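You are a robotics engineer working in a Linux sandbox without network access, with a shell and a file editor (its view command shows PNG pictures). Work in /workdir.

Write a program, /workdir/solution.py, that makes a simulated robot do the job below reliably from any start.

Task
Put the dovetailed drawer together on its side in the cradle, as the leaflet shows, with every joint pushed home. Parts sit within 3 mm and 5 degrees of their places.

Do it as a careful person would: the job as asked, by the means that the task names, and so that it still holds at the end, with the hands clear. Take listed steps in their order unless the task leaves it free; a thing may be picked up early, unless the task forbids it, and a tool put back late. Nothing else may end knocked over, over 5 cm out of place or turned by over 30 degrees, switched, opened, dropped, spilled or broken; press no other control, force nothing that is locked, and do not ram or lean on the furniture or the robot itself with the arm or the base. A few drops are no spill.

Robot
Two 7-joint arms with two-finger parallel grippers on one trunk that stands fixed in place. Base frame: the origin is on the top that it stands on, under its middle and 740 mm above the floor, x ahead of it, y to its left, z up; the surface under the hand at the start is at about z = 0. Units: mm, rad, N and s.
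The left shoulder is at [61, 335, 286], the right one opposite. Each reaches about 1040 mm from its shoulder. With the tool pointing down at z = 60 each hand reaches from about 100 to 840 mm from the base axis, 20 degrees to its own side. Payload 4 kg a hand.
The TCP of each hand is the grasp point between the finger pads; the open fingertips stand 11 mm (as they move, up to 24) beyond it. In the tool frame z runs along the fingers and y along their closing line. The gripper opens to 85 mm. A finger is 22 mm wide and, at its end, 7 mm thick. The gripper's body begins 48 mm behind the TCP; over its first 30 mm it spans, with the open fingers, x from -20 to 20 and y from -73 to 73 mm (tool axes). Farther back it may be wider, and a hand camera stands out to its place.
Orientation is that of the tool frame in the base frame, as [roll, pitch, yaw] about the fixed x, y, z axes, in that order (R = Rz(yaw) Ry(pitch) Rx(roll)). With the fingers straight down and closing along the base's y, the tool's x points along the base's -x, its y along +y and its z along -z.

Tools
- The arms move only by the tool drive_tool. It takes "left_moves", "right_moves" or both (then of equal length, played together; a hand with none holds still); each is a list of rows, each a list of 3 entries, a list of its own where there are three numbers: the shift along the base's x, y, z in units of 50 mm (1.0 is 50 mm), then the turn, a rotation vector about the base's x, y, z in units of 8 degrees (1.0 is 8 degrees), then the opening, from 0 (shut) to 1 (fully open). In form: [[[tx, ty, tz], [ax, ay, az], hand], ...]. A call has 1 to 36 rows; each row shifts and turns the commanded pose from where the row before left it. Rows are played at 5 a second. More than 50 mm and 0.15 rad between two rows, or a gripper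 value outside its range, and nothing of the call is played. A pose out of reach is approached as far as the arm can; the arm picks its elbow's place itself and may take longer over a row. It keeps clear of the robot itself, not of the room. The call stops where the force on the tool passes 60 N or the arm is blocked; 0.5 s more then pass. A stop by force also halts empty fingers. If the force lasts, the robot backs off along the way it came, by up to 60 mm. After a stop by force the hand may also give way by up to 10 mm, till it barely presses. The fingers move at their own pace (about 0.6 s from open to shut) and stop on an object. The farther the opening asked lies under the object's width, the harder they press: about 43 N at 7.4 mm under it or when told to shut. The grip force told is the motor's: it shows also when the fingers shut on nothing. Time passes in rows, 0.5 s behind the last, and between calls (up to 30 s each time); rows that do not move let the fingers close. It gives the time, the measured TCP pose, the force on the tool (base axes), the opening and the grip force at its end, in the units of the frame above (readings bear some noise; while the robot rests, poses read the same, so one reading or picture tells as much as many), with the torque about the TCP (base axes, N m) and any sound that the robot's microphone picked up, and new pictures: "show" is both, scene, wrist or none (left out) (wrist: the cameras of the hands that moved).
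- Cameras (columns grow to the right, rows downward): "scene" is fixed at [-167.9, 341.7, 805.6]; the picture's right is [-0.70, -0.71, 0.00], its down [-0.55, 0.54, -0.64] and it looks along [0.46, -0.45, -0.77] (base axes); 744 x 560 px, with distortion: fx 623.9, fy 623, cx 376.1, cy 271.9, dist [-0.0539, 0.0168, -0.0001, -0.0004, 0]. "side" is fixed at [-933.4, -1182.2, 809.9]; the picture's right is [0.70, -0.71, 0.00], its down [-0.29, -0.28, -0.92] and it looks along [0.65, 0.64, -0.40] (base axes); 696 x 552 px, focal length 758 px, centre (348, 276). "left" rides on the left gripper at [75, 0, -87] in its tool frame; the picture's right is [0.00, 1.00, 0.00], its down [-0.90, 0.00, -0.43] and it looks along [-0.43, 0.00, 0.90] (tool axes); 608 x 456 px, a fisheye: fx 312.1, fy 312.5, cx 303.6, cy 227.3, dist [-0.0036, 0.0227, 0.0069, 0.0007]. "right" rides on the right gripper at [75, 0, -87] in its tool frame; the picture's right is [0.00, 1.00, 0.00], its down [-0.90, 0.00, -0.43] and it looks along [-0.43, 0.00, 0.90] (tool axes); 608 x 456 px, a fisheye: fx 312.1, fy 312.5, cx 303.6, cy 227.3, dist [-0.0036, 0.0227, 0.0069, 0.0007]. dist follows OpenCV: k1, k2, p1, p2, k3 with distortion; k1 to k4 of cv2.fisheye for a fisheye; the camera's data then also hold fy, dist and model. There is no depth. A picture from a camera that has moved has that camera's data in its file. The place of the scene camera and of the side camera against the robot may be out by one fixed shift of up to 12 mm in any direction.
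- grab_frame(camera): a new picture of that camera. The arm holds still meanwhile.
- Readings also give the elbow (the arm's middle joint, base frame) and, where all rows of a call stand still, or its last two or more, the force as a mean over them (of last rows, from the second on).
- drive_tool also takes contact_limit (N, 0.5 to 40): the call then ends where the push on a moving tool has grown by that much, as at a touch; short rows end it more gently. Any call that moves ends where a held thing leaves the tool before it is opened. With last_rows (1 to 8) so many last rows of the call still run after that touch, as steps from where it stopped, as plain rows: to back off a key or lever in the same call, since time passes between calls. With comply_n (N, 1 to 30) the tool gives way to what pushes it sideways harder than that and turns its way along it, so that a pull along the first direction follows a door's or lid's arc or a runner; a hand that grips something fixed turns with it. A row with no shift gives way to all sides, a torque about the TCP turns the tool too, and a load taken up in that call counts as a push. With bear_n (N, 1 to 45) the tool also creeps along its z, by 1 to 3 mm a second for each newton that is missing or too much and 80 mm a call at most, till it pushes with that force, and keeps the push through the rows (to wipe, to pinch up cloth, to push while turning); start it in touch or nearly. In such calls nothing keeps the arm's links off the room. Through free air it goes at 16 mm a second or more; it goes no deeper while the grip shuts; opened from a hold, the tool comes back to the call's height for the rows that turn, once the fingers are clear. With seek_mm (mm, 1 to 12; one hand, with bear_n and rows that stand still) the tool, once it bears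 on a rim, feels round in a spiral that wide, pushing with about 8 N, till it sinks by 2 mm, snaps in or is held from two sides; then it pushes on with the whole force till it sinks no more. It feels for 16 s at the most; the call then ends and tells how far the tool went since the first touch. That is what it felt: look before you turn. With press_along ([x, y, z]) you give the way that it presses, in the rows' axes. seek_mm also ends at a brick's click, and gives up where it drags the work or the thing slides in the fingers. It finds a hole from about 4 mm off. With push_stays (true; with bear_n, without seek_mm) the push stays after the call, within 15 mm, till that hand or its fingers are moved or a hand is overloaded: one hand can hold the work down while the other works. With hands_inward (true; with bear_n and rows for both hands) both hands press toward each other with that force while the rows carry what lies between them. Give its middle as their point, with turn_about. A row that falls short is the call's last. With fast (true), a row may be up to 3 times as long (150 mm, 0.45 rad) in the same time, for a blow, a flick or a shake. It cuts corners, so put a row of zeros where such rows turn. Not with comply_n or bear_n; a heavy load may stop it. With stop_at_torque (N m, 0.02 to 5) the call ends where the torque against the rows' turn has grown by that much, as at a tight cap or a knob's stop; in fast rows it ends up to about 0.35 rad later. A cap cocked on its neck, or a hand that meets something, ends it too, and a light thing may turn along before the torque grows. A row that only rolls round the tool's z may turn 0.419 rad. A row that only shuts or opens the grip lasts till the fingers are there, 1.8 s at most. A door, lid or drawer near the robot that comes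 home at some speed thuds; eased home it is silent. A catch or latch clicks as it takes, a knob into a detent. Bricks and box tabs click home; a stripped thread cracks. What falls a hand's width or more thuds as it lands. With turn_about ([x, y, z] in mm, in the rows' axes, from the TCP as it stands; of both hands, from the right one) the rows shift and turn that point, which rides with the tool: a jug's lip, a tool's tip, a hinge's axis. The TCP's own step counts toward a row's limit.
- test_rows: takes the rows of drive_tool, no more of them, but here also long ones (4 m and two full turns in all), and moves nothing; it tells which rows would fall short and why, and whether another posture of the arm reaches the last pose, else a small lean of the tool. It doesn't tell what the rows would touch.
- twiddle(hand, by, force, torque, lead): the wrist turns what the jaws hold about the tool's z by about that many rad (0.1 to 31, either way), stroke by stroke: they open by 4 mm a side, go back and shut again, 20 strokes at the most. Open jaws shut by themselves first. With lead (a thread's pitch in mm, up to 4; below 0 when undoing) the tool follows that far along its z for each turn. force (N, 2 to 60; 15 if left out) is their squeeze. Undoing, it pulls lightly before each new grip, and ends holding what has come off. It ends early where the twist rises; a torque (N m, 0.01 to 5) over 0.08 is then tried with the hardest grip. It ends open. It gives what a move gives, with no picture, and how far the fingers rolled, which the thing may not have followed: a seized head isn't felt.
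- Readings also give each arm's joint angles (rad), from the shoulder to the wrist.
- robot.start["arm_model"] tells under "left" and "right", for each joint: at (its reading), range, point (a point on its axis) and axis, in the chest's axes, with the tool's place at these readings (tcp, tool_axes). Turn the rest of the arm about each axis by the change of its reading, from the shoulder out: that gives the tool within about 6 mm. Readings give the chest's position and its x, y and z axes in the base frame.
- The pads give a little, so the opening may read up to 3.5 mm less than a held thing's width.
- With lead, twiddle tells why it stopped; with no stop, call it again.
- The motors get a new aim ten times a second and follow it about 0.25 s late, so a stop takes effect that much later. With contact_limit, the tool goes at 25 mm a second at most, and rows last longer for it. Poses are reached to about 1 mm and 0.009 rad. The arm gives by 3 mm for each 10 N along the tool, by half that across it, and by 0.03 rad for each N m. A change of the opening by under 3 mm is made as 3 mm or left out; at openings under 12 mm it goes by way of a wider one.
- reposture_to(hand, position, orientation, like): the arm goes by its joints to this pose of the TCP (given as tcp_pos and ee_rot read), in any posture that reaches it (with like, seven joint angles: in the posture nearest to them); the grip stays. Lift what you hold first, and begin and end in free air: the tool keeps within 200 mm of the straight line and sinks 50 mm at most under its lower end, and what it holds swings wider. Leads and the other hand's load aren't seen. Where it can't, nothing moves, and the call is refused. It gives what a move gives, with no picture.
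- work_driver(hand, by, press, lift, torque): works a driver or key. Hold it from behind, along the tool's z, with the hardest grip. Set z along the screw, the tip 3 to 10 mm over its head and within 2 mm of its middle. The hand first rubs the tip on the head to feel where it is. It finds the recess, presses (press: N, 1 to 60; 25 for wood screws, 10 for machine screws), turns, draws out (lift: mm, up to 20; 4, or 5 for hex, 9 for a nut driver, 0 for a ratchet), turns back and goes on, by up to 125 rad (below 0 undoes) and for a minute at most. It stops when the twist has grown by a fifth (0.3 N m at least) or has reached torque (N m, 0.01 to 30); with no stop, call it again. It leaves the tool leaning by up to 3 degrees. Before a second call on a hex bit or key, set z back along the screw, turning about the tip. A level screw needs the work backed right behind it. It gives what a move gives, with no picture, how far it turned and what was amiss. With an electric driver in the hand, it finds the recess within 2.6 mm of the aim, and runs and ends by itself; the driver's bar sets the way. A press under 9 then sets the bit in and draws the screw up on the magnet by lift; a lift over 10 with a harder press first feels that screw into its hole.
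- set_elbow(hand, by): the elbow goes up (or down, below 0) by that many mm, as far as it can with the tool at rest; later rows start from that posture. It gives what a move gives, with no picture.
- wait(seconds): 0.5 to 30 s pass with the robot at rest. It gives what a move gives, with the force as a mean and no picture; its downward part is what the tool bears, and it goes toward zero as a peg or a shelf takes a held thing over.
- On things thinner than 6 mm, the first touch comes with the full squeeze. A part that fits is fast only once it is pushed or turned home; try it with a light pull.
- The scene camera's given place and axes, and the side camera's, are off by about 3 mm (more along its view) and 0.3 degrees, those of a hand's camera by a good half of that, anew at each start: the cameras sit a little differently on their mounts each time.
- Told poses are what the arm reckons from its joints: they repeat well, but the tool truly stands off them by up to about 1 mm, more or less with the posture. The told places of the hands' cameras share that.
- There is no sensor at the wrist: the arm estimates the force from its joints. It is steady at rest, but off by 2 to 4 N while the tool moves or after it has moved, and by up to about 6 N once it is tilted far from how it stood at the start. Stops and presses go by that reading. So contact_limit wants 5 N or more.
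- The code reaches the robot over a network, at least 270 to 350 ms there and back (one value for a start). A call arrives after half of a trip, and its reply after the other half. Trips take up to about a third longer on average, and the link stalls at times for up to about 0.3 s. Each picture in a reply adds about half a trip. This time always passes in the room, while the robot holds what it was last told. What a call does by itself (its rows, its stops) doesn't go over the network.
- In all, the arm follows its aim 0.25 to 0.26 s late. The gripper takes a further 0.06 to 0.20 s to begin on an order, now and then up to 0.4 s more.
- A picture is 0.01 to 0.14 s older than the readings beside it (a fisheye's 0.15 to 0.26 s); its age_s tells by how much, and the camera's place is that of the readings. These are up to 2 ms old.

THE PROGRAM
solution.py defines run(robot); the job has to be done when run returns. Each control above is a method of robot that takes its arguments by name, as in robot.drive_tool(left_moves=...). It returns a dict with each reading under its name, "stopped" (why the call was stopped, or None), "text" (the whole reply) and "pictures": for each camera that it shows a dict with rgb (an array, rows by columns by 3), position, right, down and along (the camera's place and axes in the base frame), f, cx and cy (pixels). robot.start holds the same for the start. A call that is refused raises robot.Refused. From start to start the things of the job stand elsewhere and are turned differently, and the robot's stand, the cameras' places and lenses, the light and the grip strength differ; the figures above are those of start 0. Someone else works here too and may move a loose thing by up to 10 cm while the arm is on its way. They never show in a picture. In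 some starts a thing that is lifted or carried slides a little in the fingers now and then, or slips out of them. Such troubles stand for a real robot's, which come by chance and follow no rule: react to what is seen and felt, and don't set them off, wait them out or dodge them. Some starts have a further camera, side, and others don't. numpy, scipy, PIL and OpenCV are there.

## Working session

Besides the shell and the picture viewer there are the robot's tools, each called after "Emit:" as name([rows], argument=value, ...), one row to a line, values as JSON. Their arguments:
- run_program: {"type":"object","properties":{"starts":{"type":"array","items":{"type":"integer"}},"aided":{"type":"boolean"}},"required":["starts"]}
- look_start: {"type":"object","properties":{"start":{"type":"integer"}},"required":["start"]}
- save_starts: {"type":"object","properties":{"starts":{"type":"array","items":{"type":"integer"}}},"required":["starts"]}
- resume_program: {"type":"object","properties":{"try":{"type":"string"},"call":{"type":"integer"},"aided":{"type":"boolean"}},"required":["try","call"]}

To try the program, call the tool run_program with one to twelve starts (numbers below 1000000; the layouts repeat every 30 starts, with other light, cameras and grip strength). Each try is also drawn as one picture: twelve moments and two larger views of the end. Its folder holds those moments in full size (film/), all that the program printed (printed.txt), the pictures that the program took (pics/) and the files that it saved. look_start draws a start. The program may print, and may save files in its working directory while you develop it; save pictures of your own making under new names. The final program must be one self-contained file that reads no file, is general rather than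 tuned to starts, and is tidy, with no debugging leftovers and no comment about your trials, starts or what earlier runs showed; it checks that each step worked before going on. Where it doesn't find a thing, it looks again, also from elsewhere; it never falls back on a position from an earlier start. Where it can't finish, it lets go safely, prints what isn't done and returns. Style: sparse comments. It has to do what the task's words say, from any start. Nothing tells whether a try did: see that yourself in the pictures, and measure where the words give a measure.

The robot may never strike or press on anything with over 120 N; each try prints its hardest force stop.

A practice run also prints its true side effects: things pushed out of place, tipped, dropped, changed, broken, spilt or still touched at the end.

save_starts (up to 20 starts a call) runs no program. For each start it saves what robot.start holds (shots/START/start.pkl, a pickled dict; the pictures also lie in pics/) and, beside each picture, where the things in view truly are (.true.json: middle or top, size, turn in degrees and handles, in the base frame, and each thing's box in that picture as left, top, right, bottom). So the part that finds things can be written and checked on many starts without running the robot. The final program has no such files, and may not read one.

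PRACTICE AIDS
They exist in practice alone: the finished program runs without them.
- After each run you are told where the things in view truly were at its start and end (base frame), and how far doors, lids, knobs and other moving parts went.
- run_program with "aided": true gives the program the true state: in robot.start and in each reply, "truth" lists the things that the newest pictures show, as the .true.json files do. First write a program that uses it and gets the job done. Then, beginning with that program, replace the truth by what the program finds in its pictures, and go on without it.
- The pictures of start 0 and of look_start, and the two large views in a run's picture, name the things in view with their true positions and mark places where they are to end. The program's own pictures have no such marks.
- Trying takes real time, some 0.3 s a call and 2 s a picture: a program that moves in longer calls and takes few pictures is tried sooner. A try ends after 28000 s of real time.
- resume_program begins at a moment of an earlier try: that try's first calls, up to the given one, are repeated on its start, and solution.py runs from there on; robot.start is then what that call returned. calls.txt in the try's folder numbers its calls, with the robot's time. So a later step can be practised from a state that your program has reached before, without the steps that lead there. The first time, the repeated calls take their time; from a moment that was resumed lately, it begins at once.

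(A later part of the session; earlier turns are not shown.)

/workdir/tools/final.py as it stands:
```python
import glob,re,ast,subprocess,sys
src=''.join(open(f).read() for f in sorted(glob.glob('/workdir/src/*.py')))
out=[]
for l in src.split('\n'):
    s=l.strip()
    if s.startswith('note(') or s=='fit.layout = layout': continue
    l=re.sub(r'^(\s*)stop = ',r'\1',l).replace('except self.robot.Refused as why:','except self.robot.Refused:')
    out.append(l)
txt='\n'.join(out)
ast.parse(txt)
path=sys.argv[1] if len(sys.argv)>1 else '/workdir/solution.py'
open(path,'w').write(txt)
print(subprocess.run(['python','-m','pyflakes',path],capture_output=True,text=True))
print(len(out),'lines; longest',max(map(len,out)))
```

```bash
cd /workdir; sed -n 331,660p src/g_job.py; cat tools/x_debug.py tools/x_drop.py
```

```text
            if not seen:
                raise Setback(f"the {part.name} isn't where it was seen", part)
            if not close(part.pose, before, 15, 0.25):
                raise Setback(f"the {part.name} lies otherwise than was thought")
        goal = part.pose @ inv(grasp.hold)
        goal[2, 3] += max(0, 1.5 - apply(goal, hand_solid(int(grasp.span)).corners)[:, 2].min())
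        hand.move(goal @ pose(-45 * Z), rest=0)
        if hand.move(goal, pace=6, contact_limit=8) and np.linalg.norm((hand.tool - goal)[:3, 3]) > 3:
            note("met", part.name, off=twist_of(inv(goal) @ hand.tool), f=hand.force, text=hand.reply["stopped"])
            hand.move(goal @ pose(-60 * Z), pace=15)
            raise Setback(f"the fingers met something on their way to the {part.name}", part)
        hand.grip(0)
        note("grip", part.name, width=hand.width, squeeze=hand.squeeze, force=hand.force)
        if not grasp.least < hand.width < grasp.span + 5:
            hand.grip(grasp.opening)
            hand.move(goal @ pose(-60 * Z), pace=15)
            raise Setback(f"the fingers missed the {part.name}", part)
        off = twist_of(inv(hand.tool) @ part.pose @ inv(grasp.hold))
        hand.gripped = hand.hold = twist(off * (1, 0, 1, 0, 1, 0)) @ grasp.hold
        hand.load, hand.grasp = part, grasp

    @staticmethod
    def lift(hand):
        hand.move(shifted(hand.aim, 30 * Z), pace=10)

    @staticmethod
    def follow_slip(hand, view):
        """Fits the load where it may have slid or tipped to between the pads, and notes where it is now."""
        down = unit(-hand.tool[2, :3] * (1, 0, 1))

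        def slide(x):
            return pose(x[0] * down + x[1] * np.cross(Y, down), turn(x[2] * Y))

        def layout(x):
            return [(view, hand.load.shape, inv(hand.mount) @ slide(x) @ hand.hold, [view.hand])]

        fit = firm = Fit(layout, (0.8, 0.7, 0.006), (3, 2, 1.4, 1))
        for spread, tips in (((8, 1, 0.015), [0]), ((8, 4, 0.1), [-0.25, -0.1, 0.1, 0.25])):
            tries = [Fit(layout, spread, start=(drop, 0, tip)) for drop in (0, 4, 8) for tip in tips]
            best = max((f for f in tries if f.x[0] > -2), key=lambda f: f.evidence, default=fit)
            fit = best if best.evidence > fit.evidence + 5 + 0.06 * firm.count else fit
        fit.slid = fit is not firm or np.hypot(*fit.x[:2]) > 1.5
        note("slip", hand.load.name, firm=firm, x=firm.x * (1, 1, 1e3), best=fit, bx=fit.x * (1, 1, 1e3), moved=fit.slid)
        if fit.slid:
            hand.hold, hand.gripped = slide(fit.x) @ hand.hold, slide(fit.x) @ hand.gripped
            view.gripped = hand.gripped
        return fit

    def set_down(self, hand, part, goal):
        def above(height, dx=0):
            return shifted(goal @ pose(dx * X), height * Z) @ inv(hand.hold)

        if not self.travel(hand, above(45), above(0), show="wrist"):
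            raise Setback(f"the place for the {part.name} is out of reach")
        self.follow_slip(hand, hand.view())
        for dx in (0, 1.5, -1.5, 3, -3, 0) if part.shape is PANEL else (0,):
            hand.move(above(28, dx), pace=10)
            hand.move(above(-8, dx), pace=2, contact_limit=6)
            note("down", part.name, off=twist_of(inv(goal) @ hand.tool @ hand.hold), f=hand.force)
            if (hand.tool @ hand.hold)[2, 3] < goal[2, 3] + 12:
                break
        part.pose = goal
        self.release(hand, hand.grasp.span)
        if not self.follow(part, self.look_round(goal[:3, 3])):
            raise Setback(f"the {part.name} didn't stay where it was put", part)

    @staticmethod
    def release(hand, span):
        hand.load = None
        hand.grip(span + 12)
        hand.move(hand.aim @ pose(-80 * Z), pace=20)

    # ---- fitting

    def sight(self, hand):
        """Takes a picture, and measures the lower side, the fitted parts and the held part against each other."""
        view = hand.view()
        slid, self.sights = self.follow_slip(hand, view).slid, self.sights[-3:] + [view]
        fitted = self.fitted()
        shapes = [SIDE] + [p.shape for p in fitted + [hand.load]]

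        def poses(x, view):
            frame, *plays, held = [twist(part) for part in x.reshape(-1, 6)]
            frame = self.cradle.pose @ frame
            stood = [frame @ pose(p.home[:3, 3] * (1, 1, 0)) @ T @ pose(p.home[2, 3] * Z) for p, T in zip(fitted, plays)]
            return [frame, *stood, view.tool @ held @ view.gripped]

        def layout(x):
            scenes = [(view, [(shape, view.from_base @ T) for shape, T in zip(shapes, poses(x, view))]) for view in self.sights]
            return [(view, shape, T, [view.hand, (RAILS, placed[0][1])] + placed[:i] + placed[i + 1:])
                    for view, placed in scenes for i, (shape, T) in enumerate(placed)]

        spread = [2, 2, 1, 0.003, 0.003, 0.005] + [s for p in fitted for s in PLAYS[p.shape]] + [0.6, 0.2, 0.7, 0.003, 0.005, 0.003]
        start = np.r_[twist_of(inv(self.cradle.pose) @ self.frame), np.zeros(len(spread) - 12), twist_of(hand.hold @ inv(hand.gripped))]
        fit = Fit(layout, spread, (6, 4, 3, 2, 1.4, 1, 1), start)
        note("sight", hand.load.name, fit=fit, layout=layout, x=[fit.x[:6], fit.x[-6:]])
        if fit.quality < POOR:
            raise Setback("the drawer doesn't look as it should")
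        self.frame, *rest = poses(fit.x, view)
        for part, T in zip(fitted + [hand.load], rest):
            part.pose = T
        hand.hold = inv(hand.tool) @ hand.load.pose
        return slid

    def seat(self, part):
        """Where the part has to go; the bottom and the upper side follow the front and the back."""
        T = part.home
        if part.half[1] > 50:
            level = (0, 0, INNER_HEIGHT / 2)
            a, b = (apply(inv(self.frame) @ end.pose, level) - apply(end.home, level) for end in self.parts[:2])
            T = pose((a + b) / 2 * (1, 1, 0), turn((b - a)[0] / (2 * HALF_LENGTH - BOARD) * Z)) @ T
        return pose((self.frame @ T)[:3, 3], turn(spin_of((self.frame @ T)[:3, :3]) * Z))

    def over(self, hand, height, offset=(0, 0)):
        return self.seat(hand.load) @ pose([*offset, height]) @ inv(hand.hold)

    def miss(self, hand):
        return twist_of(inv(self.seat(hand.load)) @ hand.tool @ hand.hold)

    def measure(self, hand, part):
        """Sights the part against its joints from beside them, where it doesn't hide them, and then from over them."""
        if part.shape is UPPER:
            camera = inv(hand.hold) @ hand.mount
            eye, ray = camera[:3, 3], camera[:3, :3] @ (0, -0.2, 1)
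            seen = eye[1] - ray[1] * eye[2] / min(ray[2], -0.5)
            asides = [(-66, end.home[1, 3] - seen) for end in self.parts[:2]]
        else:
            asides = [(-12, 0) if part.shape is PANEL else (-8 * (part.shape is DIVIDER), np.sign(part.home[1, 3]) * 14)]
        for _ in range(3):
            hand.move(self.over(hand, part.entry + 16), pace=8, rest=0, contact_limit=10)
            if part.shape is DIVIDER:
                self.touch_off(hand, asides[0])
            for offset in asides:
                hand.move(self.over(hand, part.entry + 16, offset), pace=25, rest=2, show="wrist")
                self.sight(hand)
            hand.move(self.over(hand, part.entry + 16), pace=25, rest=0)
            hand.move(self.over(hand, part.entry + 7, (-1, 0)), pace=8, rest=2, show="wrist", contact_limit=10)
            # the upper side slides along its length, where it has play
            if not self.sight(hand) or part.shape is UPPER:
                return

    def touch_off(self, hand, offset):
        """Feels how far a divider has slid, which its edge hardly shows, by standing it on the lower side."""
        entry = hand.load.entry
        hand.move(self.over(hand, entry + 16, offset), pace=15, rest=0)
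        touched = hand.move(self.over(hand, entry - 4, offset), pace=2, contact_limit=7)
        slid = self.miss(hand)[2] - entry
        note("touch", hand.load.name, slid=slid, f=hand.force, stop=bool(touched))
        if touched and abs(slid) > 1.5:
            hand.gripped = hand.hold = inv(hand.tool) @ shifted(hand.tool @ hand.hold, -slid * Z)
            self.sights = []

    def line_up(self, hand, height, offset, slack):
        part = hand.load
        foot = box(*np.c_[-part.half, part.half])[::2]
        hand.land(self.over(hand, height, offset), apply(hand.hold, foot), slack, self.rng)
        note("lined", part.name, miss=self.miss(hand))

    def sink(self, hand, height, pace=1.0, limit=7):
        """Straight down to a height above the seat; False if the part stands on something before that."""
        stop = hand.move(shifted(hand.aim, (height - self.miss(hand)[2]) * Z), pace, contact_limit=limit)
        note("sink", hand.load.name, to=height, miss=self.miss(hand), f=hand.force, stop=bool(stop))
        return self.miss(hand)[2] < max(height, 0) + 2

    def sway(self, hand, top, bottom, sweep, rows, middle=(0, 0)):
        """Sinks while going to and fro, so that an edge finds its groove."""
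        phases = self.rng.uniform(0, 2 * np.pi, 2) + np.outer(np.arange(rows), (0.6, 0.45))
        heights, offsets = np.linspace(top, bottom, rows), middle + np.multiply(sweep, np.sin(phases))
        way = [shifted(hand.aim, (top - self.miss(hand)[2]) * Z)] + [self.over(hand, h, d) for h, d in zip(heights, offsets)]
        stop = hand.play(way + [self.over(hand, bottom, middle)] * 2, contact_limit=10)
        note("sway", hand.load.name, to=bottom, miss=self.miss(hand), f=hand.force, stop=bool(stop))
        return self.miss(hand)[2] < max(bottom, 0) + 2

    def bed_in(self, hand, scales):
        sweep = np.array(SWEEPS[hand.load.shape])
        return self.sink(hand, -2, limit=9) or any(self.sway(hand, self.miss(hand)[2] + 2, -2, k * sweep, 26) for k in scales)

    def enter(self, hand, part, slack, offsets, scales):
        """Lines the part up just above its joints and tries places round there till it goes in."""
        slid = False
        for attempt, offset in enumerate(offsets):
            if attempt % 2 == 0 or slid and part.shape is not UPPER:
                self.measure(hand, part)
            self.line_up(hand, part.entry + 3, offset, slack)
            if (part.entry < 5 or self.sink(hand, part.entry - 5)) and self.bed_in(hand, scales):
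                return True
            slid = self.follow_slip(hand, hand.view()).slid
            if slid and self.miss(hand)[2] < part.entry - 3 and self.bed_in(hand, scales):
                return True
            hand.move(shifted(hand.aim, (part.entry + 6 - self.miss(hand)[2]) * Z), pace=4, rest=0)
            self.sights = []
        return False

    def slide_bottom(self, hand, part):
        """The back's corner pin overhangs its groove and would pinch the bottom. So the bottom starts beside
        the grooves; the front and the back give way, and drop onto its ends as it sways past them."""
        self.measure(hand, part)
        self.line_up(hand, part.entry + 4, (2, 0), (0.35, 0.5))
        if self.sink(hand, 76, 2) and self.sway(hand, 76, 38, (1.3, 0), 53, (-0.4, 0)):
            self.sink(hand, 8, 2)
        # a slide doesn't show on the bottom's edge, so the review has the last word
        return self.miss(hand)[2] < 30 and (self.bed_in(hand, (0.6, 1, 1.4, 0.8, 1.8, 1)) or self.miss(hand)[2] < 12)

    def bring_in(self, hand, part):
        self.lift(hand)
        if self.follow_slip(hand, hand.view()).quality < POOR:
            raise Setback(f"the {part.name} doesn't sit in the fingers as planned")
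        self.frame, self.sights = self.cradle.pose, []
        for other in self.fitted():
            other.pose = self.frame @ other.home
        aside = (-45, 0) if part.half[1] > 50 else (-14 * (part.shape is DIVIDER), -np.sign(part.home[1, 3]) * 18)
        if not self.travel(hand, self.over(hand, part.entry + 45, aside), self.over(hand, 0), show="wrist"):
            raise Setback("the cradle is out of reach")
        self.sight(hand)
        hand.move(self.over(hand, part.entry + 45, (-6, 0)), pace=15)
        steps = np.array([0, 0.4, -0.4, -0.8, 0, 0.8, 1.2, -1.2])[:, None]
        if part.shape is PANEL:
            return self.slide_bottom(hand, part)
        if part.shape is DIVIDER:
            return self.enter(hand, part, (0.5, 0.15), steps[:5] * (0, 1), (0.8, 1.4))
        if part.shape is UPPER:
            return self.enter(hand, part, (0.25, 0.35), steps[:6] * (1, 0), (0.7, 1, 1.4, 1))
        return self.enter(hand, part, (0.2, 0.35), steps * (1, 0), (1,))

    def insert(self, hand, part, goal):
        flip = min(part.alike, key=lambda f: angle_between(self.cradle.pose @ part.home @ f, goal))
        hand.gripped = hand.hold = hand.hold @ flip
        if not (self.nearly_home(part, 7, 0.05) and self.bed_in(hand, (0.7, 1.2)) or self.bring_in(hand, part)):
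            raise Setback(f"the {part.name} doesn't go home")
        hand.move(shifted(hand.aim, -4 * Z), pace=2, rest=2)
        note("press", part.name, miss=self.miss(hand), force=hand.force)
        hand.move(shifted(hand.aim, max(0, hand.tool[2, 3] - hand.aim[2, 3] - 1) * Z), pace=2)
        note("relax", part.name, miss=self.miss(hand), force=hand.force)
        part.pose, part.fitted = hand.tool @ hand.hold, True
        self.release(hand, hand.grasp.span)

    # ---- the whole

    def nearly_home(self, part, rise, lean):
        home, foot = (self.cradle.pose if self.frame is None else self.frame) @ part.home, -part.half[2] * Z
        T = min((part.pose @ flip for flip in part.alike), key=lambda T: angle_between(T, home))
        return angle_between(T, home) < lean and (np.abs(apply(inv(home) @ T, foot) - foot) < (4, 4, rise)).all()

    def strays(self):
        """The parts that lie on the drawer or in it without being fitted, highest first."""
        def on_drawer(part):
            points = apply(inv(self.cradle.pose) @ part.pose, part.core)
            return (np.abs(points[:, :2]) < (HALF_WIDTH + 6, HALF_LENGTH + 6)).all(1).any()
        return sorted((p for p in self.known(*self.fitted()) if p.loose and on_drawer(p)), key=lambda p: -p.pose[2, 3])

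    def advance(self, part):
        """One step toward getting this part home."""
        if self.cradle.pose is None:
            self.find(self.cradle)
        strays = [p for p in self.strays() if p is not part]
        if strays:
            self.carry(strays[0], fit=False)
        elif part.fitted:
            self.straighten(part)
        else:
            if part.pose is None:
                self.find(part)
            self.carry(part)
        self.review()

    def recover(self, lost):
        for hand in self.hands:
            self.rise(hand)
            if hand.load:
                self.put_away(hand)
        if lost and not lost.fitted:
            self.find(lost)
            lost.fitted = self.nearly_home(lost, 3, 0.25)
        self.review()

    def next_part(self):
        return next((part for part in self.parts if part.askew or not part.fitted), None)

    def work(self):
        trouble, most, tries = None, 0, 0
        while tries < PATIENCE and (trouble or self.next_part()):
            self.doubt = np.clip(0.4 * (tries - 2), 0, 3)
            try:
                if trouble:
                    self.recover(trouble.lost)
                trouble = None
                if self.next_part():
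                    self.advance(self.next_part())
            except Setback as why:
                print(f"Setback: {why}.")
                note("SETBACK", str(why))
                trouble = why
            tries += 1
            if len(self.fitted()) > most:
                most, tries = len(self.fitted()), 0
                for hand in self.hands:
                    hand.arm.barred = []

    def finish(self):
        """Lowers what a hand still holds till it is borne, clears the hands and says what is done."""
        for hand in self.hands:
            with contextlib.suppress(Setback):
                if hand.load:
                    hand.move(shifted(hand.aim, -hand.aim[2, 3] * Z), pace=4, contact_limit=6)
                    self.release(hand, hand.grasp.span)
            with contextlib.suppress(Setback):
                self.park(hand)
        undone = [part.name for part in self.parts if part.askew or not part.fitted]
        print("Not done: " + ", ".join(undone) + "." if undone else "The drawer is together.")

    def run(self):
        with contextlib.suppress(Setback):
            for hand in self.hands:
                hand.calibrate(hand.view())
                hand.move(pose([*hand.aim[:2, 3], max(340, hand.aim[2, 3])], hand.aim[:3, :3]))
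            self.survey()
        self.work()
        self.finish()


def run(robot):
    Job(robot).run()

import pickle, time, traceback
np.set_printoptions(precision=2,suppress=True,linewidth=250)
LOG=[]; CALLS=[0]; OUT=open('notes.txt','w'); T0=time.time()
def fmt(v):
    if isinstance(v,Fit): return 'q%.2f'%v.quality+(' c%.2f m%.2f'%(v.colour,v.merit) if hasattr(v,'merit') else '')+' n%d'%v.count
    if isinstance(v,np.ndarray) and v.shape==(6,): return '[%.2f %.2f %.2f | %.0f %.0f %.0f]'%tuple(v*[1,1,1,1e3,1e3,1e3])
    if isinstance(v,(list,tuple)): return '('+' '.join(map(fmt,v))+')'
    if isinstance(v,(float,np.floating)): return '%.2f'%v
    return str(v)
def note(tag,name='',**k):
    lay=k.pop('layout',None)
    OUT.write('#%d v%d %s %s '%(CALLS[0],len(LOG)-1,tag,name)+' '.join(f'{a}={fmt(b)}' for a,b in k.items())+'\n'); OUT.flush()
    if lay is not None:
        names={id(v):n for n,v in globals().items() if isinstance(v,Shape)}
        pl=lay(k['fit'].x)
        for v,_,_,_ in pl:
            if tag!='review' or 'overlay' not in LOG[v.index][2]: LOG[v.index][2]['overlay']=[]
        for (v,sh,T,_),m,h in zip(pl,k['fit'].matches,k['fit'].hits): LOG[v.index][2]['overlay'].append((names[id(sh)],T,m[0],h))
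_view=Hand.view
def view(self):
    v=_view(self); v.index=len(LOG); d=dict(v.__dict__); d['rgb']=v.rgb.astype(np.uint8); d['hand']=None
    job=JOB[0]
    LOG.append(('view',d,dict(hand=self.name,width=self.width,truth=self.reply.get('truth'),load=self.load and self.load.name,hold=self.hold,call=CALLS[0],
        things={n:(t.pose,t.fitted) for n,t in job.things.items()})))
    return v
Hand.view=view
_accept=Job.accept
def accept(self,thing,fit):
    ok=_accept(self,thing,fit)
    note('accept',thing.name,ok=ok,**({} if fit is None else dict(fit=fit,pose=twist_of(fit.pose))))
    return ok
Job.accept=accept
_play=Hand.play
def play(self,*a,**k):
    r=_play(self,*a,**k)
    if r and 'changed by as much' not in r: note('STOP',r,f=self.force)
    extra=[l for l in self.reply['text'].split('\n') if any(w in l for w in ('thud','click','sound','slid','slip','heard'))]
    if extra: note('TEXT',str(extra))
    return r
Hand.play=play
class Counting:
    def __init__(s,r): s.r=r; s.start=r.start; s.Refused=r.Refused
    def __getattr__(s,n):
        f=getattr(s.r,n)
        def g(**k):
            CALLS[0]+=1; r=f(**k)
            if n=='test_rows' and 'short' in r['text']: note('TEST',r['text'][:420].replace('\n',' '))
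            return r
        return g
JOB=[None]
def run(robot):
    try:
        JOB[0]=Job(Counting(robot))
        if 'STATE' in globals(): experiment(JOB[0],begin(JOB[0]))
        else: JOB[0].run()
        print('fitted',[int(p.fitted) for p in JOB[0].parts],'calls',CALLS[0],'views',len(LOG))
    except Exception: print(traceback.format_exc()[-700:])
    finally: pickle.dump(LOG,open('log.pkl','wb'))

# forced drops, for practice only
_lift=Job.lift; DROPPED=set()
def lift(hand):
    _lift(hand); job=JOB[0]; part=hand.load
    if part.name in FORCE and part.name not in DROPPED:
        DROPPED.add(part.name); rng=np.random.default_rng(int(abs(hand.tool[:3,3].sum())*1000))
        top=job.raised(hand.aim,job.bulk(part,hand.hold)); f=rng.uniform(0,1.4)
        hand.move(shifted(hand.aim,min(f,1)*(top-hand.aim)[:3,3]),rest=0)
        if f>1: hand.move(shifted(hand.aim,np.r_[(f-1)*(job.cradle.pose-hand.aim)[:2,3],0]),rest=0)
        note('FORCED',part.name,f=f)
        hand.grip(hand.width+5); hand.grip(0); hand.play([hand.aim]*3)
Job.lift=staticmethod(lift)
```

```bash
cd /workdir; export OMP_NUM_THREADS=1 OPENBLAS_NUM_THREADS=1; python tools/final.py; grep -n "note\|truth\|layout = " solution.py | head
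```

```text
CompletedProcess(args=['python', '-m', 'pyflakes', '/workdir/solution.py'], returncode=1, stdout='', stderr='
python3.13: No module named pyflakes\n')
1656 lines; longest 141
1199:        """Looks into the drawer from its open side, and notes which parts stand askew or are out of their joints."""
1371:        """Fits the load where it may have slid or tipped to between the pads, and notes where it is now."""
```

Emit:
run_program(starts=[1000,1001,1002,1003,1004,1005,1006,1007,1008,1009,1010,1011], aided=false)

```text
start 1000: the program ran to its end; ended at 655 s after 200 calls; force stops 0; side effects: none; picture: runs/044_start1000/film.png
truly, at the start (base frame, mm): drawer front middle [427.0, -160.0, 60.0], turned -168.0 degrees; drawer back middle [378.0, 108.0, 68.0], turned 9.0 degrees; drawer bottom middle [365.0, -261.0, 60.0], turned 21.0 degrees; divider middle [279.0, 92.0, 60.0], turned 9.0 degrees; divider middle [329.0, 100.0, 60.0], turned 9.0 degrees; upper drawer side middle [230.0, -449.0, 6.0], turned 141.0 degrees; panel block middle [366.0, -263.0, 15.0], turned -69.0 degrees; drawer leaflet middle [576.0, -234.0, 133.0], turned -90.0 degrees; board rest middle [320.0, -375.0, 7.0], turned -90.0 degrees; carton leaflet middle [581.0, 255.0, 133.0], turned 90.0 degrees; lower drawer side middle [270.0, -80.0, 15.0], turned -90.0 degrees; slotted block middle [304.0, 96.0, 15.0], turned 9.0 degrees; knob pack middle [800.0, 10.0, 16.0], turned -176.0 degrees; slim diamond middle [420.0, 275.0, 10.0], turned -83.0 degrees
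truly, at the end (base frame, mm): drawer front middle [270.0, 19.0, 69.0], turned -90.0 degrees; drawer back middle [269.0, -169.0, 69.0], turned -90.0 degrees; drawer bottom middle [289.0, -79.0, 69.0], turned 90.0 degrees; divider middle [263.0, -108.0, 69.0], turned -90.0 degrees; divider middle [262.0, -52.0, 69.0], turned -90.0 degrees; upper drawer side middle [270.0, -79.0, 123.0], turned -90.0 degrees; ten-sided frame middle [285.0, 550.0, 12.0], turned -90.0 degrees; slim diamond middle [230.0, 370.0, 10.0], turned -82.0 degrees; slim diamond middle [325.0, 322.0, 10.0], turned -86.0 degrees; slim diamond middle [420.0, 370.0, 10.0], turned -99.0 degrees; board rest middle [320.0, -375.0, 7.0], turned -90.0 degrees; slim diamond middle [230.0, 275.0, 10.0], turned -96.0 degrees; slim diamond middle [420.0, 275.0, 10.0], turned -83.0 degrees; panel block middle [366.0, -262.0, 15.0], turned -69.0 degrees; carton leaflet middle [581.0, 255.0, 133.0], turned 90.0 degrees
The drawer is together.

start 1001: the program ran to its end; ended at 674 s after 213 calls; force stops 0; side effects: none; picture: runs/044_start1001/film.png
truly, at the start (base frame, mm): drawer front middle [348.0, 79.0, 60.0], turned -157.0 degrees; drawer back middle [392.0, 188.0, 68.0], turned -6.0 degrees; drawer bottom middle [325.0, -196.0, 60.0], turned 14.0 degrees; divider middle [292.0, 198.0, 60.0], turned -6.0 degrees; divider middle [342.0, 193.0, 60.0], turned -6.0 degrees; upper drawer side middle [329.0, -329.0, 20.0], turned -177.0 degrees; drawer leaflet middle [580.0, -170.0, 133.0], turned -101.0 degrees; panel block middle [325.0, -198.0, 15.0], turned -76.0 degrees; board rest middle [357.0, -346.0, 7.0], turned -86.0 degrees; carton leaflet middle [581.0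, 305.0, 133.0], turned 90.0 degrees; slotted block middle [317.0, 196.0, 15.0], turned -6.0 degrees; slim diamond middle [420.0, 325.0, 10.0], turned -83.0 degrees; slim diamond middle [325.0, 372.0, 10.0], turned -86.0 degrees; lower drawer side middle [270.0, -30.0, 15.0], turned -90.0 degrees; slim diamond middle [420.0, 420.0, 10.0], turned -99.0 degrees; slim diamond middle [230.0, 325.0, 10.0], turned -96.0 degrees
truly, at the end (base frame, mm): drawer front middle [270.0, 69.0, 69.0], turned -90.0 degrees; drawer back middle [270.0, -120.0, 69.0], turned -90.0 degrees; drawer bottom middle [289.0, -29.0, 69.0], turned 90.0 degrees; divider middle [263.0, -58.0, 69.0], turned -90.0 degrees; divider middle [263.0, -2.0, 69.0], turned -90.0 degrees; upper drawer side middle [270.0, -29.0, 123.0], turned -90.0 degrees; slim diamond middle [230.0, 420.0, 10.0], turned -82.0 degrees; slim diamond middle [325.0, 372.0, 10.0], turned -86.0 degrees; slim diamond middle [420.0, 420.0, 10.0], turned -99.0 degrees; slim diamond middle [230.0, 325.0, 10.0], turned -96.0 degrees; ten-sided frame middle [285.0, 600.0, 12.0], turned -90.0 degrees; slim diamond middle [420.0, 325.0, 10.0], turned -83.0 degrees; board rest middle [357.0, -346.0, 7.0], turned -86.0 degrees; carton leaflet middle [581.0, 305.0, 133.0], turned 90.0 degrees; slotted block middle [315.0, 196.0, 15.0], turned -6.0 degrees
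The drawer is together.

start 1002: the program ran to its end; ended at 825 s after 302 calls; force stops 0; side effects: none; picture: runs/044_start1002/film.png
truly, at the start (base frame, mm): drawer front middle [75.0, 134.0, 60.0], turned -105.0 degrees; drawer back middle [379.0, 154.0, 68.0], turned 8.0 degrees; drawer bottom middle [164.0, -248.0, 60.0], turned 3.0 degrees; divider middle [280.0, 140.0, 60.0], turned 8.0 degrees; divider middle [329.0, 147.0, 60.0], turned 8.0 degrees; upper drawer side middle [193.0, -487.0, 6.0], turned 178.0 degrees; drawer leaflet middle [507.0, -199.0, 133.0], turned -87.0 degrees; carton leaflet middle [531.0, 255.0, 133.0], turned 90.0 degrees; slotted block middle [305.0, 144.0, 15.0], turned 8.0 degrees; slim diamond middle [370.0, 275.0, 10.0], turned -83.0 degrees; slim diamond middle [370.0, 370.0, 10.0], turned -99.0 degrees; board rest middle [270.0, -375.0, 7.0], turned -90.0 degrees; slim diamond middle [275.0, 322.0, 10.0], turned -86.0 degrees; lower drawer side middle [220.0, -80.0, 15.0], turned -90.0 degrees; slim diamond middle [180.0, 275.0, 10.0], turned -96.0 degrees; panel block middle [164.0, -250.0, 15.0], turned -87.0 degrees
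truly, at the end (base frame, mm): drawer front middle [221.0, 20.0, 69.0], turned -90.0 degrees; drawer back middle [221.0, -168.0, 69.0], turned -90.0 degrees; drawer bottom middle [240.0, -79.0, 69.0], turned 90.0 degrees; divider middle [214.0, -51.0, 69.0], turned -90.0 degrees; divider middle [215.0, -107.0, 69.0], turned -90.0 degrees; upper drawer side middle [221.0, -79.0, 123.0], turned -90.0 degrees; slim diamond middle [370.0, 370.0, 10.0], turned -99.0 degrees; ten-sided frame middle [235.0, 550.0, 12.0], turned -90.0 degrees; slim diamond middle [275.0, 322.0, 10.0], turned -86.0 degrees; slim diamond middle [180.0, 370.0, 10.0], turned -82.0 degrees; board rest middle [270.0, -375.0, 7.0], turned -90.0 degrees; slim diamond middle [370.0, 275.0, 10.0], turned -83.0 degrees; slim diamond middle [180.0, 275.0, 10.0], turned -96.0 degrees; carton leaflet middle [531.0, 255.0, 133.0], turned 90.0 degrees; parquetry leaflet middle [539.0, 710.0, 133.0], turned -90.0 degrees
The front stands askew; setting it right.
The drawer is together.

start 1003: the program ran to its end; ended at 1012 s after 292 calls; force stops 0; side effects: none; picture: runs/044_start1003/film.png
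truly, at the start (base frame, mm): drawer front middle [474.0, -68.0, 15.0], turned -72.0 degrees; drawer back middle [374.0, 145.0, 68.0], turned 25.0 degrees; drawer bottom middle [282.0, -236.0, 60.0], turned -6.0 degrees; divider middle [283.0, 103.0, 60.0], turned 25.0 degrees; divider middle [329.0, 124.0, 60.0], turned 25.0 degrees; upper drawer side middle [390.0, -462.0, 9.0], turned -82.0 degrees; drawer leaflet middle [612.0, -293.0, 133.0], turned -84.0 degrees; board rest middle [370.0, -375.0, 7.0], turned -90.0 degrees; carton leaflet middle [631.0, 255.0, 133.0], turned 90.0 degrees; panel block middle [282.0, -239.0, 15.0], turned -96.0 degrees; slim diamond middle [470.0, 275.0, 10.0], turned -83.0 degrees; slotted block middle [306.0, 113.0, 15.0], turned 25.0 degrees; lower drawer side middle [320.0, -80.0, 15.0], turned -90.0 degrees
truly, at the end (base frame, mm): drawer front middle [320.0, 19.0, 69.0], turned -90.0 degrees; drawer back middle [319.0, -169.0, 69.0], turned -90.0 degrees; drawer bottom middle [338.0, -80.0, 69.0], turned -90.0 degrees; divider middle [313.0, -108.0, 69.0], turned 90.0 degrees; divider middle [312.0, -52.0, 69.0], turned -90.0 degrees; upper drawer side middle [319.0, -80.0, 123.0], turned -90.0 degrees; slim diamond middle [280.0, 370.0, 10.0], turned -82.0 degrees; ten-sided frame middle [335.0, 550.0, 12.0], turned -90.0 degrees; slim diamond middle [375.0, 322.0, 10.0], turned -86.0 degrees; board rest middle [370.0, -375.0, 7.0], turned -90.0 degrees; slim diamond middle [280.0, 275.0, 10.0], turned -96.0 degrees; slim diamond middle [470.0, 370.0, 10.0], turned -99.0 degrees; slim diamond middle [470.0, 275.0, 10.0], turned -83.0 degrees; panel block middle [282.0, -241.0, 15.0], turned -96.0 degrees
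Setback: the upper side isn't where it was seen.
The drawer is together.

start 1004: the program ran to its end; ended at 597 s after 199 calls; force stops 0; side effects: none; picture: runs/044_start1004/film.png
truly, at the start (base frame, mm): drawer front middle [409.0, -189.0, 60.0], turned 162.0 degrees; drawer back middle [366.0, 86.0, 68.0], turned 17.0 degrees; drawer bottom middle [211.0, -303.0, 60.0], turned -30.0 degrees; divider middle [270.0, 56.0, 60.0], turned 17.0 degrees; divider middle [318.0, 71.0, 60.0], turned 17.0 degrees; upper drawer side middle [212.0, -530.0, 6.0], turned -61.0 degrees; drawer leaflet middle [571.0, -259.0, 133.0], turned -86.0 degrees; board rest middle [320.0, -425.0, 7.0], turned -90.0 degrees; carton leaflet middle [581.0, 205.0, 133.0], turned 90.0 degrees; panel block middle [209.0, -305.0, 15.0], turned -120.0 degrees; knob pack middle [800.0, -40.0, 16.0], turned -176.0 degrees; slotted block middle [294.0, 64.0, 15.0], turned 17.0 degrees; lower drawer side middle [270.0, -130.0, 15.0], turned -90.0 degrees; slim diamond middle [420.0, 225.0, 10.0], turned -83.0 degrees
truly, at the end (base frame, mm): drawer front middle [270.0, -31.0, 69.0], turned -90.0 degrees; drawer back middle [270.0, -219.0, 69.0], turned -90.0 degrees; drawer bottom middle [289.0, -130.0, 69.0], turned 90.0 degrees; divider middle [263.0, -158.0, 69.0], turned 90.0 degrees; divider middle [263.0, -102.0, 69.0], turned 90.0 degrees; upper drawer side middle [270.0, -130.0, 123.0], turned -90.0 degrees; ten-sided frame middle [285.0, 500.0, 12.0], turned -90.0 degrees; board rest middle [320.0, -425.0, 7.0], turned -90.0 degrees; slim diamond middle [230.0, 320.0, 10.0], turned -82.0 degrees; slim diamond middle [420.0, 320.0, 10.0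], turned -99.0 degrees; slim diamond middle [325.0, 272.0, 10.0], turned -86.0 degrees; panel block middle [210.0, -305.0, 15.0], turned -120.0 degrees; slim diamond middle [230.0, 225.0, 10.0], turned -96.0 degrees; slim diamond middle [420.0, 225.0, 10.0], turned -83.0 degrees; broad diamond middle [420.0, 680.0, 10.0], turned -99.0 degrees; parquetry leaflet middle [589.0, 660.0, 133.0], turned -90.0 degrees
The drawer is together.

start 1005: the program ran to its end; ended at 1644 s after 461 calls; force stops 0; side effects: none; picture: runs/044_start1005/film.png
truly, at the start (base frame, mm): drawer front middle [179.0, -68.0, 15.0], turned -88.0 degrees; drawer back middle [347.0, 141.0, 68.0], turned -30.0 degrees; drawer bottom middle [321.0, -186.0, 60.0], turned 6.0 degrees; divider middle [260.0, 190.0, 60.0], turned -30.0 degrees; divider middle [304.0, 165.0, 60.0], turned -30.0 degrees; upper drawer side middle [404.0, -409.0, 14.0], turned -123.0 degrees; drawer leaflet middle [633.0, -171.0, 133.0], turned -88.0 degrees; board rest middle [329.0, -344.0, 7.0], turned -106.0 degrees; panel block middle [321.0, -189.0, 15.0], turned -84.0 degrees; slotted block middle [282.0, 178.0, 15.0], turned -30.0 degrees; carton leaflet middle [631.0, 305.0, 133.0], turned 90.0 degrees; slim diamond middle [470.0, 325.0, 10.0], turned -83.0 degrees; lower drawer side middle [320.0, -30.0, 15.0], turned -90.0 degrees; slim diamond middle [375.0, 372.0, 10.0], turned -86.0 degrees; slim diamond middle [280.0, 325.0, 10.0], turned -96.0 degrees; slim diamond middle [470.0, 420.0, 10.0], turned -99.0 degrees
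truly, at the end (base frame, mm): drawer front middle [319.0, 69.0, 69.0], turned -90.0 degrees; drawer back middle [319.0, -120.0, 69.0], turned -91.0 degrees; drawer bottom middle [338.0, -31.0, 69.0], turned 90.0 degrees; divider middle [313.0, -58.0, 69.0], turned -90.0 degrees; divider middle [314.0, -2.0, 69.0], turned -90.0 degrees; upper drawer side middle [319.0, -30.0, 123.0], turned -90.0 degrees; slim diamond middle [280.0, 420.0, 10.0], turned -82.0 degrees; slim diamond middle [375.0, 372.0, 10.0], turned -86.0 degrees; slim diamond middle [280.0, 325.0, 10.0], turned -96.0 degrees; ten-sided frame middle [335.0, 600.0, 12.0], turned -90.0 degrees; slim diamond middle [470.0, 420.0, 10.0], turned -99.0 degrees; board rest middle [329.0, -344.0, 7.0], turned -107.0 degrees; slim diamond middle [470.0, 325.0, 10.0], turned -83.0 degrees; slotted block middle [281.0, 179.0, 15.0], turned -29.0 degrees
Setback: the front slipped out of the fingers.
The front isn't home.
Setback: the front isn't where it was seen.
Setback: the upper side slipped out of the fingers.
The drawer is together.

start 1006: the program ran to its end; ended at 1639 s after 439 calls; force stops 0; side effects: none; picture: runs/044_start1006/film.png
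truly, at the start (base frame, mm): drawer front middle [119.0, 47.0, 60.0], turned -106.0 degrees; drawer back middle [319.0, 188.0, 68.0], turned -22.0 degrees; drawer bottom middle [227.0, -204.0, 60.0], turned -12.0 degrees; divider middle [226.0, 225.0, 60.0], turned -22.0 degrees; divider middle [272.0, 206.0, 60.0], turned -22.0 degrees; upper drawer side middle [273.0, -422.0, 16.0], turned 51.0 degrees; drawer leaflet middle [580.0, -138.0, 133.0], turned -88.0 degrees; carton leaflet middle [581.0, 305.0, 133.0], turned 90.0 degrees; slim diamond middle [420.0, 325.0, 10.0], turned -83.0 degrees; lower drawer side middle [270.0, -30.0, 15.0], turned -90.0 degrees; panel block middle [227.0, -206.0, 15.0], turned -102.0 degrees; slim diamond middle [420.0, 420.0, 10.0], turned -99.0 degrees; slim diamond middle [325.0, 372.0, 10.0], turned -86.0 degrees; slotted block middle [249.0, 216.0, 15.0], turned -22.0 degrees; board rest middle [231.0, -340.0, 7.0], turned -103.0 degrees; slim diamond middle [230.0, 325.0, 10.0], turned -96.0 degrees
truly, at the end (base frame, mm): drawer front middle [270.0, 70.0, 69.0], turned -90.0 degrees; drawer back middle [270.0, -119.0, 69.0], turned -90.0 degrees; drawer bottom middle [289.0, -28.0, 69.0], turned -90.0 degrees; divider middle [264.0, -1.0, 69.0], turned -90.0 degrees; divider middle [262.0, -57.0, 69.0], turned -90.0 degrees; upper drawer side middle [270.0, -29.0, 123.0], turned -90.0 degrees; slim diamond middle [230.0, 420.0, 10.0], turned -82.0 degrees; slim diamond middle [325.0, 372.0, 10.0], turned -86.0 degrees; slim diamond middle [420.0, 420.0, 10.0], turned -99.0 degrees; slim diamond middle [230.0, 325.0, 10.0], turned -96.0 degrees; ten-sided frame middle [285.0, 600.0, 12.0], turned -90.0 degrees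; slim diamond middle [420.0, 325.0, 10.0], turned -83.0 degrees; board rest middle [231.0, -339.0, 7.0], turned -103.0 degrees; slotted block middle [249.0, 216.0, 15.0], turned -22.0 degrees; carton leaflet middle [581.0, 305.0, 133.0], turned 90.0 degrees
Setback: the back slipped out of the fingers.
Setback: the back slipped out of the fingers.
Setback: the back slipped out of the fingers.
Setback: the back slipped out of the fingers.
Setback: the place for the back is out of reach.
The drawer is together.

start 1007: the program ran to its end; ended at 603 s after 203 calls; force stops 0; side effects: none; picture: runs/044_start1007/film.png
truly, at the start (base frame, mm): drawer front middle [419.0, 142.0, 60.0], turned 14.0 degrees; drawer back middle [402.0, 336.0, 68.0], turned 11.0 degrees; drawer bottom middle [361.0, -115.0, 60.0], turned 38.0 degrees; divider middle [303.0, 317.0, 60.0], turned 11.0 degrees; divider middle [353.0, 327.0, 60.0], turned 11.0 degrees; upper drawer side middle [295.0, -324.0, 6.0], turned -156.0 degrees; carton leaflet middle [581.0, 405.0, 133.0], turned 90.0 degrees; slim diamond middle [420.0, 425.0, 10.0], turned -83.0 degrees; drawer leaflet middle [572.0, -74.0, 133.0], turned -92.0 degrees; panel block middle [363.0, -117.0, 15.0], turned -52.0 degrees; slim diamond middle [420.0, 520.0, 10.0], turned -99.0 degrees; slim diamond middle [325.0, 472.0, 10.0], turned -86.0 degrees; lower drawer side middle [270.0, 70.0, 15.0], turned -90.0 degrees; slotted block middle [328.0, 322.0, 15.0], turned 11.0 degrees; board rest middle [320.0, -225.0, 7.0], turned -90.0 degrees; slim diamond middle [230.0, 425.0, 10.0], turned -96.0 degrees
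truly, at the end (base frame, mm): drawer front middle [270.0, 169.0, 69.0], turned -90.0 degrees; drawer back middle [269.0, -19.0, 69.0], turned -90.0 degrees; drawer bottom middle [289.0, 70.0, 69.0], turned 90.0 degrees; divider middle [263.0, 42.0, 69.0], turned -90.0 degrees; divider middle [263.0, 98.0, 69.0], turned -90.0 degrees; upper drawer side middle [270.0, 70.0, 123.0], turned -90.0 degrees; slim diamond middle [325.0, 472.0, 10.0], turned -86.0 degrees; slim diamond middle [230.0, 425.0, 10.0], turned -96.0 degrees; slim diamond middle [230.0, 520.0, 10.0], turned -82.0 degrees; slotted block middle [328.0, 322.0, 15.0], turned 11.0 degrees; slim diamond middle [420.0, 425.0, 10.0], turned -83.0 degrees; slim diamond middle [420.0, 520.0, 10.0], turned -99.0 degrees; carton leaflet middle [581.0, 405.0, 133.0], turned 90.0 degrees; ten-sided frame middle [285.0, 700.0, 12.0], turned -90.0 degrees
truly, parts that move: brown carton front top flap turns from 90 (shut) to 0 (open) degrees: 0 at the start, 0 to 0 on the way, 0 at the end
The drawer is together.

start 1008: the program ran to its end; ended at 713 s after 219 calls; force stops 0; side effects: none; picture: runs/044_start1008/film.png
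truly, at the start (base frame, mm): drawer front middle [430.0, -68.0, 60.0], turned 169.0 degrees; drawer back middle [419.0, 191.0, 68.0], turned -5.0 degrees; drawer bottom middle [384.0, -175.0, 60.0], turned 15.0 degrees; divider middle [319.0, 199.0, 60.0], turned -5.0 degrees; divider middle [369.0, 195.0, 60.0], turned -5.0 degrees; upper drawer side middle [286.0, -330.0, 17.0], turned 49.0 degrees; slotted block middle [344.0, 197.0, 15.0], turned -5.0 degrees; drawer leaflet middle [614.0, -142.0, 133.0], turned -87.0 degrees; panel block middle [384.0, -178.0, 15.0], turned -75.0 degrees; board rest middle [370.0, -275.0, 7.0], turned -90.0 degrees; lower drawer side middle [320.0, 20.0, 15.0], turned -90.0 degrees; slim diamond middle [470.0, 375.0, 10.0], turned -83.0 degrees; carton leaflet middle [631.0, 355.0, 133.0], turned 90.0 degrees; slim diamond middle [280.0, 375.0, 10.0], turned -96.0 degrees; slim diamond middle [375.0, 422.0, 10.0], turned -86.0 degrees; slim diamond middle [470.0, 470.0, 10.0], turned -99.0 degrees
truly, at the end (base frame, mm): drawer front middle [319.0, 119.0, 69.0], turned -90.0 degrees; drawer back middle [319.0, -70.0, 69.0], turned -90.0 degrees; drawer bottom middle [338.0, 20.0, 69.0], turned 90.0 degrees; divider middle [313.0, -8.0, 69.0], turned -90.0 degrees; divider middle [313.0, 48.0, 69.0], turned -90.0 degrees; upper drawer side middle [319.0, 20.0, 123.0], turned -90.0 degrees; slim diamond middle [280.0, 470.0, 10.0], turned -82.0 degrees; slim diamond middle [280.0, 375.0, 10.0], turned -96.0 degrees; slim diamond middle [375.0, 422.0, 10.0], turned -86.0 degrees; slim diamond middle [470.0, 470.0, 10.0], turned -99.0 degrees; slim diamond middle [470.0, 375.0, 10.0], turned -83.0 degrees; ten-sided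 frame middle [335.0, 650.0, 12.0], turned -90.0 degrees; slotted block middle [344.0, 197.0, 15.0], turned -5.0 degrees; board rest middle [370.0, -275.0, 7.0], turned -90.0 degrees; carton leaflet middle [631.0, 355.0, 133.0], turned 90.0 degrees
The drawer is together.

start 1009: the program ran to its end; ended at 1667 s after 428 calls; force stops 0; side effects: none; picture: runs/044_start1009/film.png
truly, at the start (base frame, mm): drawer front middle [477.0, 26.0, 60.0], turned 79.0 degrees; drawer back middle [476.0, 134.0, 68.0], turned -21.0 degrees; drawer bottom middle [239.0, -260.0, 60.0], turned 13.0 degrees; divider middle [382.0, 171.0, 60.0], turned -21.0 degrees; divider middle [429.0, 153.0, 60.0], turned -21.0 degrees; upper drawer side middle [274.0, -451.0, 15.0], turned 77.0 degrees; drawer leaflet middle [596.0, -235.0, 133.0], turned -89.0 degrees; slotted block middle [406.0, 162.0, 15.0], turned -21.0 degrees; board rest middle [370.0, -375.0, 7.0], turned -90.0 degrees; carton leaflet middle [631.0, 255.0, 133.0], turned 90.0 degrees; slim diamond middle [470.0, 275.0, 10.0], turned -83.0 degrees; slim diamond middle [375.0, 322.0, 10.0], turned -86.0 degrees; slim diamond middle [280.0, 275.0, 10.0], turned -96.0 degrees; panel block middle [239.0, -262.0, 15.0], turned -77.0 degrees; slim diamond middle [470.0, 370.0, 10.0], turned -99.0 degrees; lower drawer side middle [320.0, -80.0, 15.0], turned -90.0 degrees
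truly, at the end (base frame, mm): drawer front middle [320.0, 18.0, 69.0], turned -90.0 degrees; drawer back middle [320.0, -170.0, 69.0], turned -90.0 degrees; drawer bottom middle [339.0, -80.0, 69.0], turned 90.0 degrees; divider middle [313.0, -53.0, 69.0], turned -90.0 degrees; divider middle [313.0, -109.0, 69.0], turned -90.0 degrees; upper drawer side middle [320.0, -81.0, 123.0], turned -90.0 degrees; slim diamond middle [280.0, 370.0, 10.0], turned -82.0 degrees; ten-sided frame middle [335.0, 550.0, 12.0], turned -90.0 degrees; slim diamond middle [375.0, 322.0, 10.0], turned -86.0 degrees; board rest middle [367.0, -374.0, 7.0], turned -93.0 degrees; slim diamond middle [280.0, 275.0, 10.0], turned -96.0 degrees; slim diamond middle [470.0, 370.0, 10.0], turned -99.0 degrees; slim diamond middle [470.0, 275.0, 10.0], turned -83.0 degrees; panel block middle [239.0, -262.0, 15.0], turned -77.0 degrees
Setback: the front slipped out of the fingers.
Setback: the front slipped out of the fingers.
Setback: the front slipped out of the fingers.
Setback: the upper side isn't where it was seen.
Setback: the upper side slipped out of the fingers.
The drawer is together.

start 1010: the program ran to its end; ended at 629 s after 208 calls; force stops 0; side effects: none; picture: runs/044_start1010/film.png
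truly, at the start (base frame, mm): drawer front middle [438.0, 145.0, 60.0], turned -93.0 degrees; drawer back middle [313.0, 284.0, 68.0], turned 14.0 degrees; drawer bottom middle [354.0, -171.0, 60.0], turned -4.0 degrees; divider middle [216.0, 260.0, 60.0], turned 14.0 degrees; divider middle [264.0, 272.0, 60.0], turned 14.0 degrees; upper drawer side middle [389.0, -10.0, 6.0], turned -116.0 degrees; drawer leaflet middle [579.0, -153.0, 133.0], turned -93.0 degrees; carton leaflet middle [581.0, 355.0, 133.0], turned 90.0 degrees; slim diamond middle [420.0, 375.0, 10.0], turned -83.0 degrees; slim diamond middle [420.0, 470.0, 10.0], turned -99.0 degrees; slim diamond middle [325.0, 422.0, 10.0], turned -86.0 degrees; panel block middle [354.0, -174.0, 15.0], turned -94.0 degrees; lower drawer side middle [270.0, 20.0, 15.0], turned -90.0 degrees; slotted block middle [240.0, 266.0, 15.0], turned 14.0 degrees; slim diamond middle [230.0, 375.0, 10.0], turned -96.0 degrees; slim diamond middle [230.0, 470.0, 10.0], turned -82.0 degrees
truly, at the end (base frame, mm): drawer front middle [269.0, 118.0, 69.0], turned -90.0 degrees; drawer back middle [269.0, -70.0, 69.0], turned -90.0 degrees; drawer bottom middle [288.0, 19.0, 69.0], turned -90.0 degrees; divider middle [262.0, -8.0, 69.0], turned -90.0 degrees; divider middle [263.0, 48.0, 69.0], turned -90.0 degrees; upper drawer side middle [269.0, 19.0, 123.0], turned -90.0 degrees; slim diamond middle [325.0, 422.0, 10.0], turned -86.0 degrees; slim diamond middle [230.0, 470.0, 10.0], turned -82.0 degrees; slim diamond middle [230.0, 375.0, 10.0], turned -96.0 degrees; slim diamond middle [420.0, 470.0, 10.0], turned -99.0 degrees; slim diamond middle [420.0, 375.0, 10.0], turned -83.0 degrees; slotted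 block middle [240.0, 266.0, 15.0], turned 14.0 degrees; ten-sided frame middle [285.0, 650.0, 12.0], turned -90.0 degrees; carton leaflet middle [581.0, 355.0, 133.0], turned 90.0 degrees; board rest middle [320.0, -275.0, 7.0], turned -90.0 degrees
The drawer is together.

start 1011: the program ran to its end; ended at 662 s after 212 calls; force stops 0; side effects: none; picture: runs/044_start1011/film.png
truly, at the start (base frame, mm): drawer front middle [154.0, 141.0, 60.0], turned 161.0 degrees; drawer back middle [395.0, 162.0, 68.0], turned 4.0 degrees; drawer bottom middle [255.0, -184.0, 60.0], turned -4.0 degrees; divider middle [295.0, 155.0, 60.0], turned 4.0 degrees; divider middle [345.0, 158.0, 60.0], turned 4.0 degrees; upper drawer side middle [398.0, -17.0, 6.0], turned -68.0 degrees; drawer leaflet middle [589.0, -150.0, 133.0], turned -90.0 degrees; carton leaflet middle [581.0, 305.0, 133.0], turned 90.0 degrees; lower drawer side middle [270.0, -30.0, 15.0], turned -90.0 degrees; slotted block middle [320.0, 157.0, 15.0], turned 4.0 degrees; panel block middle [255.0, -186.0, 15.0], turned -94.0 degrees; slim diamond middle [420.0, 325.0, 10.0], turned -83.0 degrees; slim diamond middle [325.0, 372.0, 10.0], turned -86.0 degrees; board rest middle [320.0, -325.0, 7.0], turned -90.0 degrees; slim diamond middle [420.0, 420.0, 10.0], turned -99.0 degrees; slim diamond middle [230.0, 325.0, 10.0], turned -96.0 degrees
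truly, at the end (base frame, mm): drawer front middle [271.0, 69.0, 69.0], turned -90.0 degrees; drawer back middle [269.0, -120.0, 69.0], turned -90.0 degrees; drawer bottom middle [289.0, -30.0, 69.0], turned -90.0 degrees; divider middle [263.0, -58.0, 69.0], turned -90.0 degrees; divider middle [263.0, -2.0, 69.0], turned -90.0 degrees; upper drawer side middle [270.0, -29.0, 123.0], turned -90.0 degrees; slim diamond middle [230.0, 420.0, 10.0], turned -82.0 degrees; slim diamond middle [325.0, 372.0, 10.0], turned -86.0 degrees; slim diamond middle [420.0, 420.0, 10.0], turned -99.0 degrees; slim diamond middle [230.0, 325.0, 10.0], turned -96.0 degrees; ten-sided frame middle [285.0, 600.0, 12.0], turned -90.0 degrees; slim diamond middle [420.0, 325.0, 10.0], turned -83.0 degrees; board rest middle [320.0, -325.0, 7.0], turned -90.0 degrees; carton leaflet middle [581.0, 305.0, 133.0], turned 90.0 degrees
The drawer is together.
```

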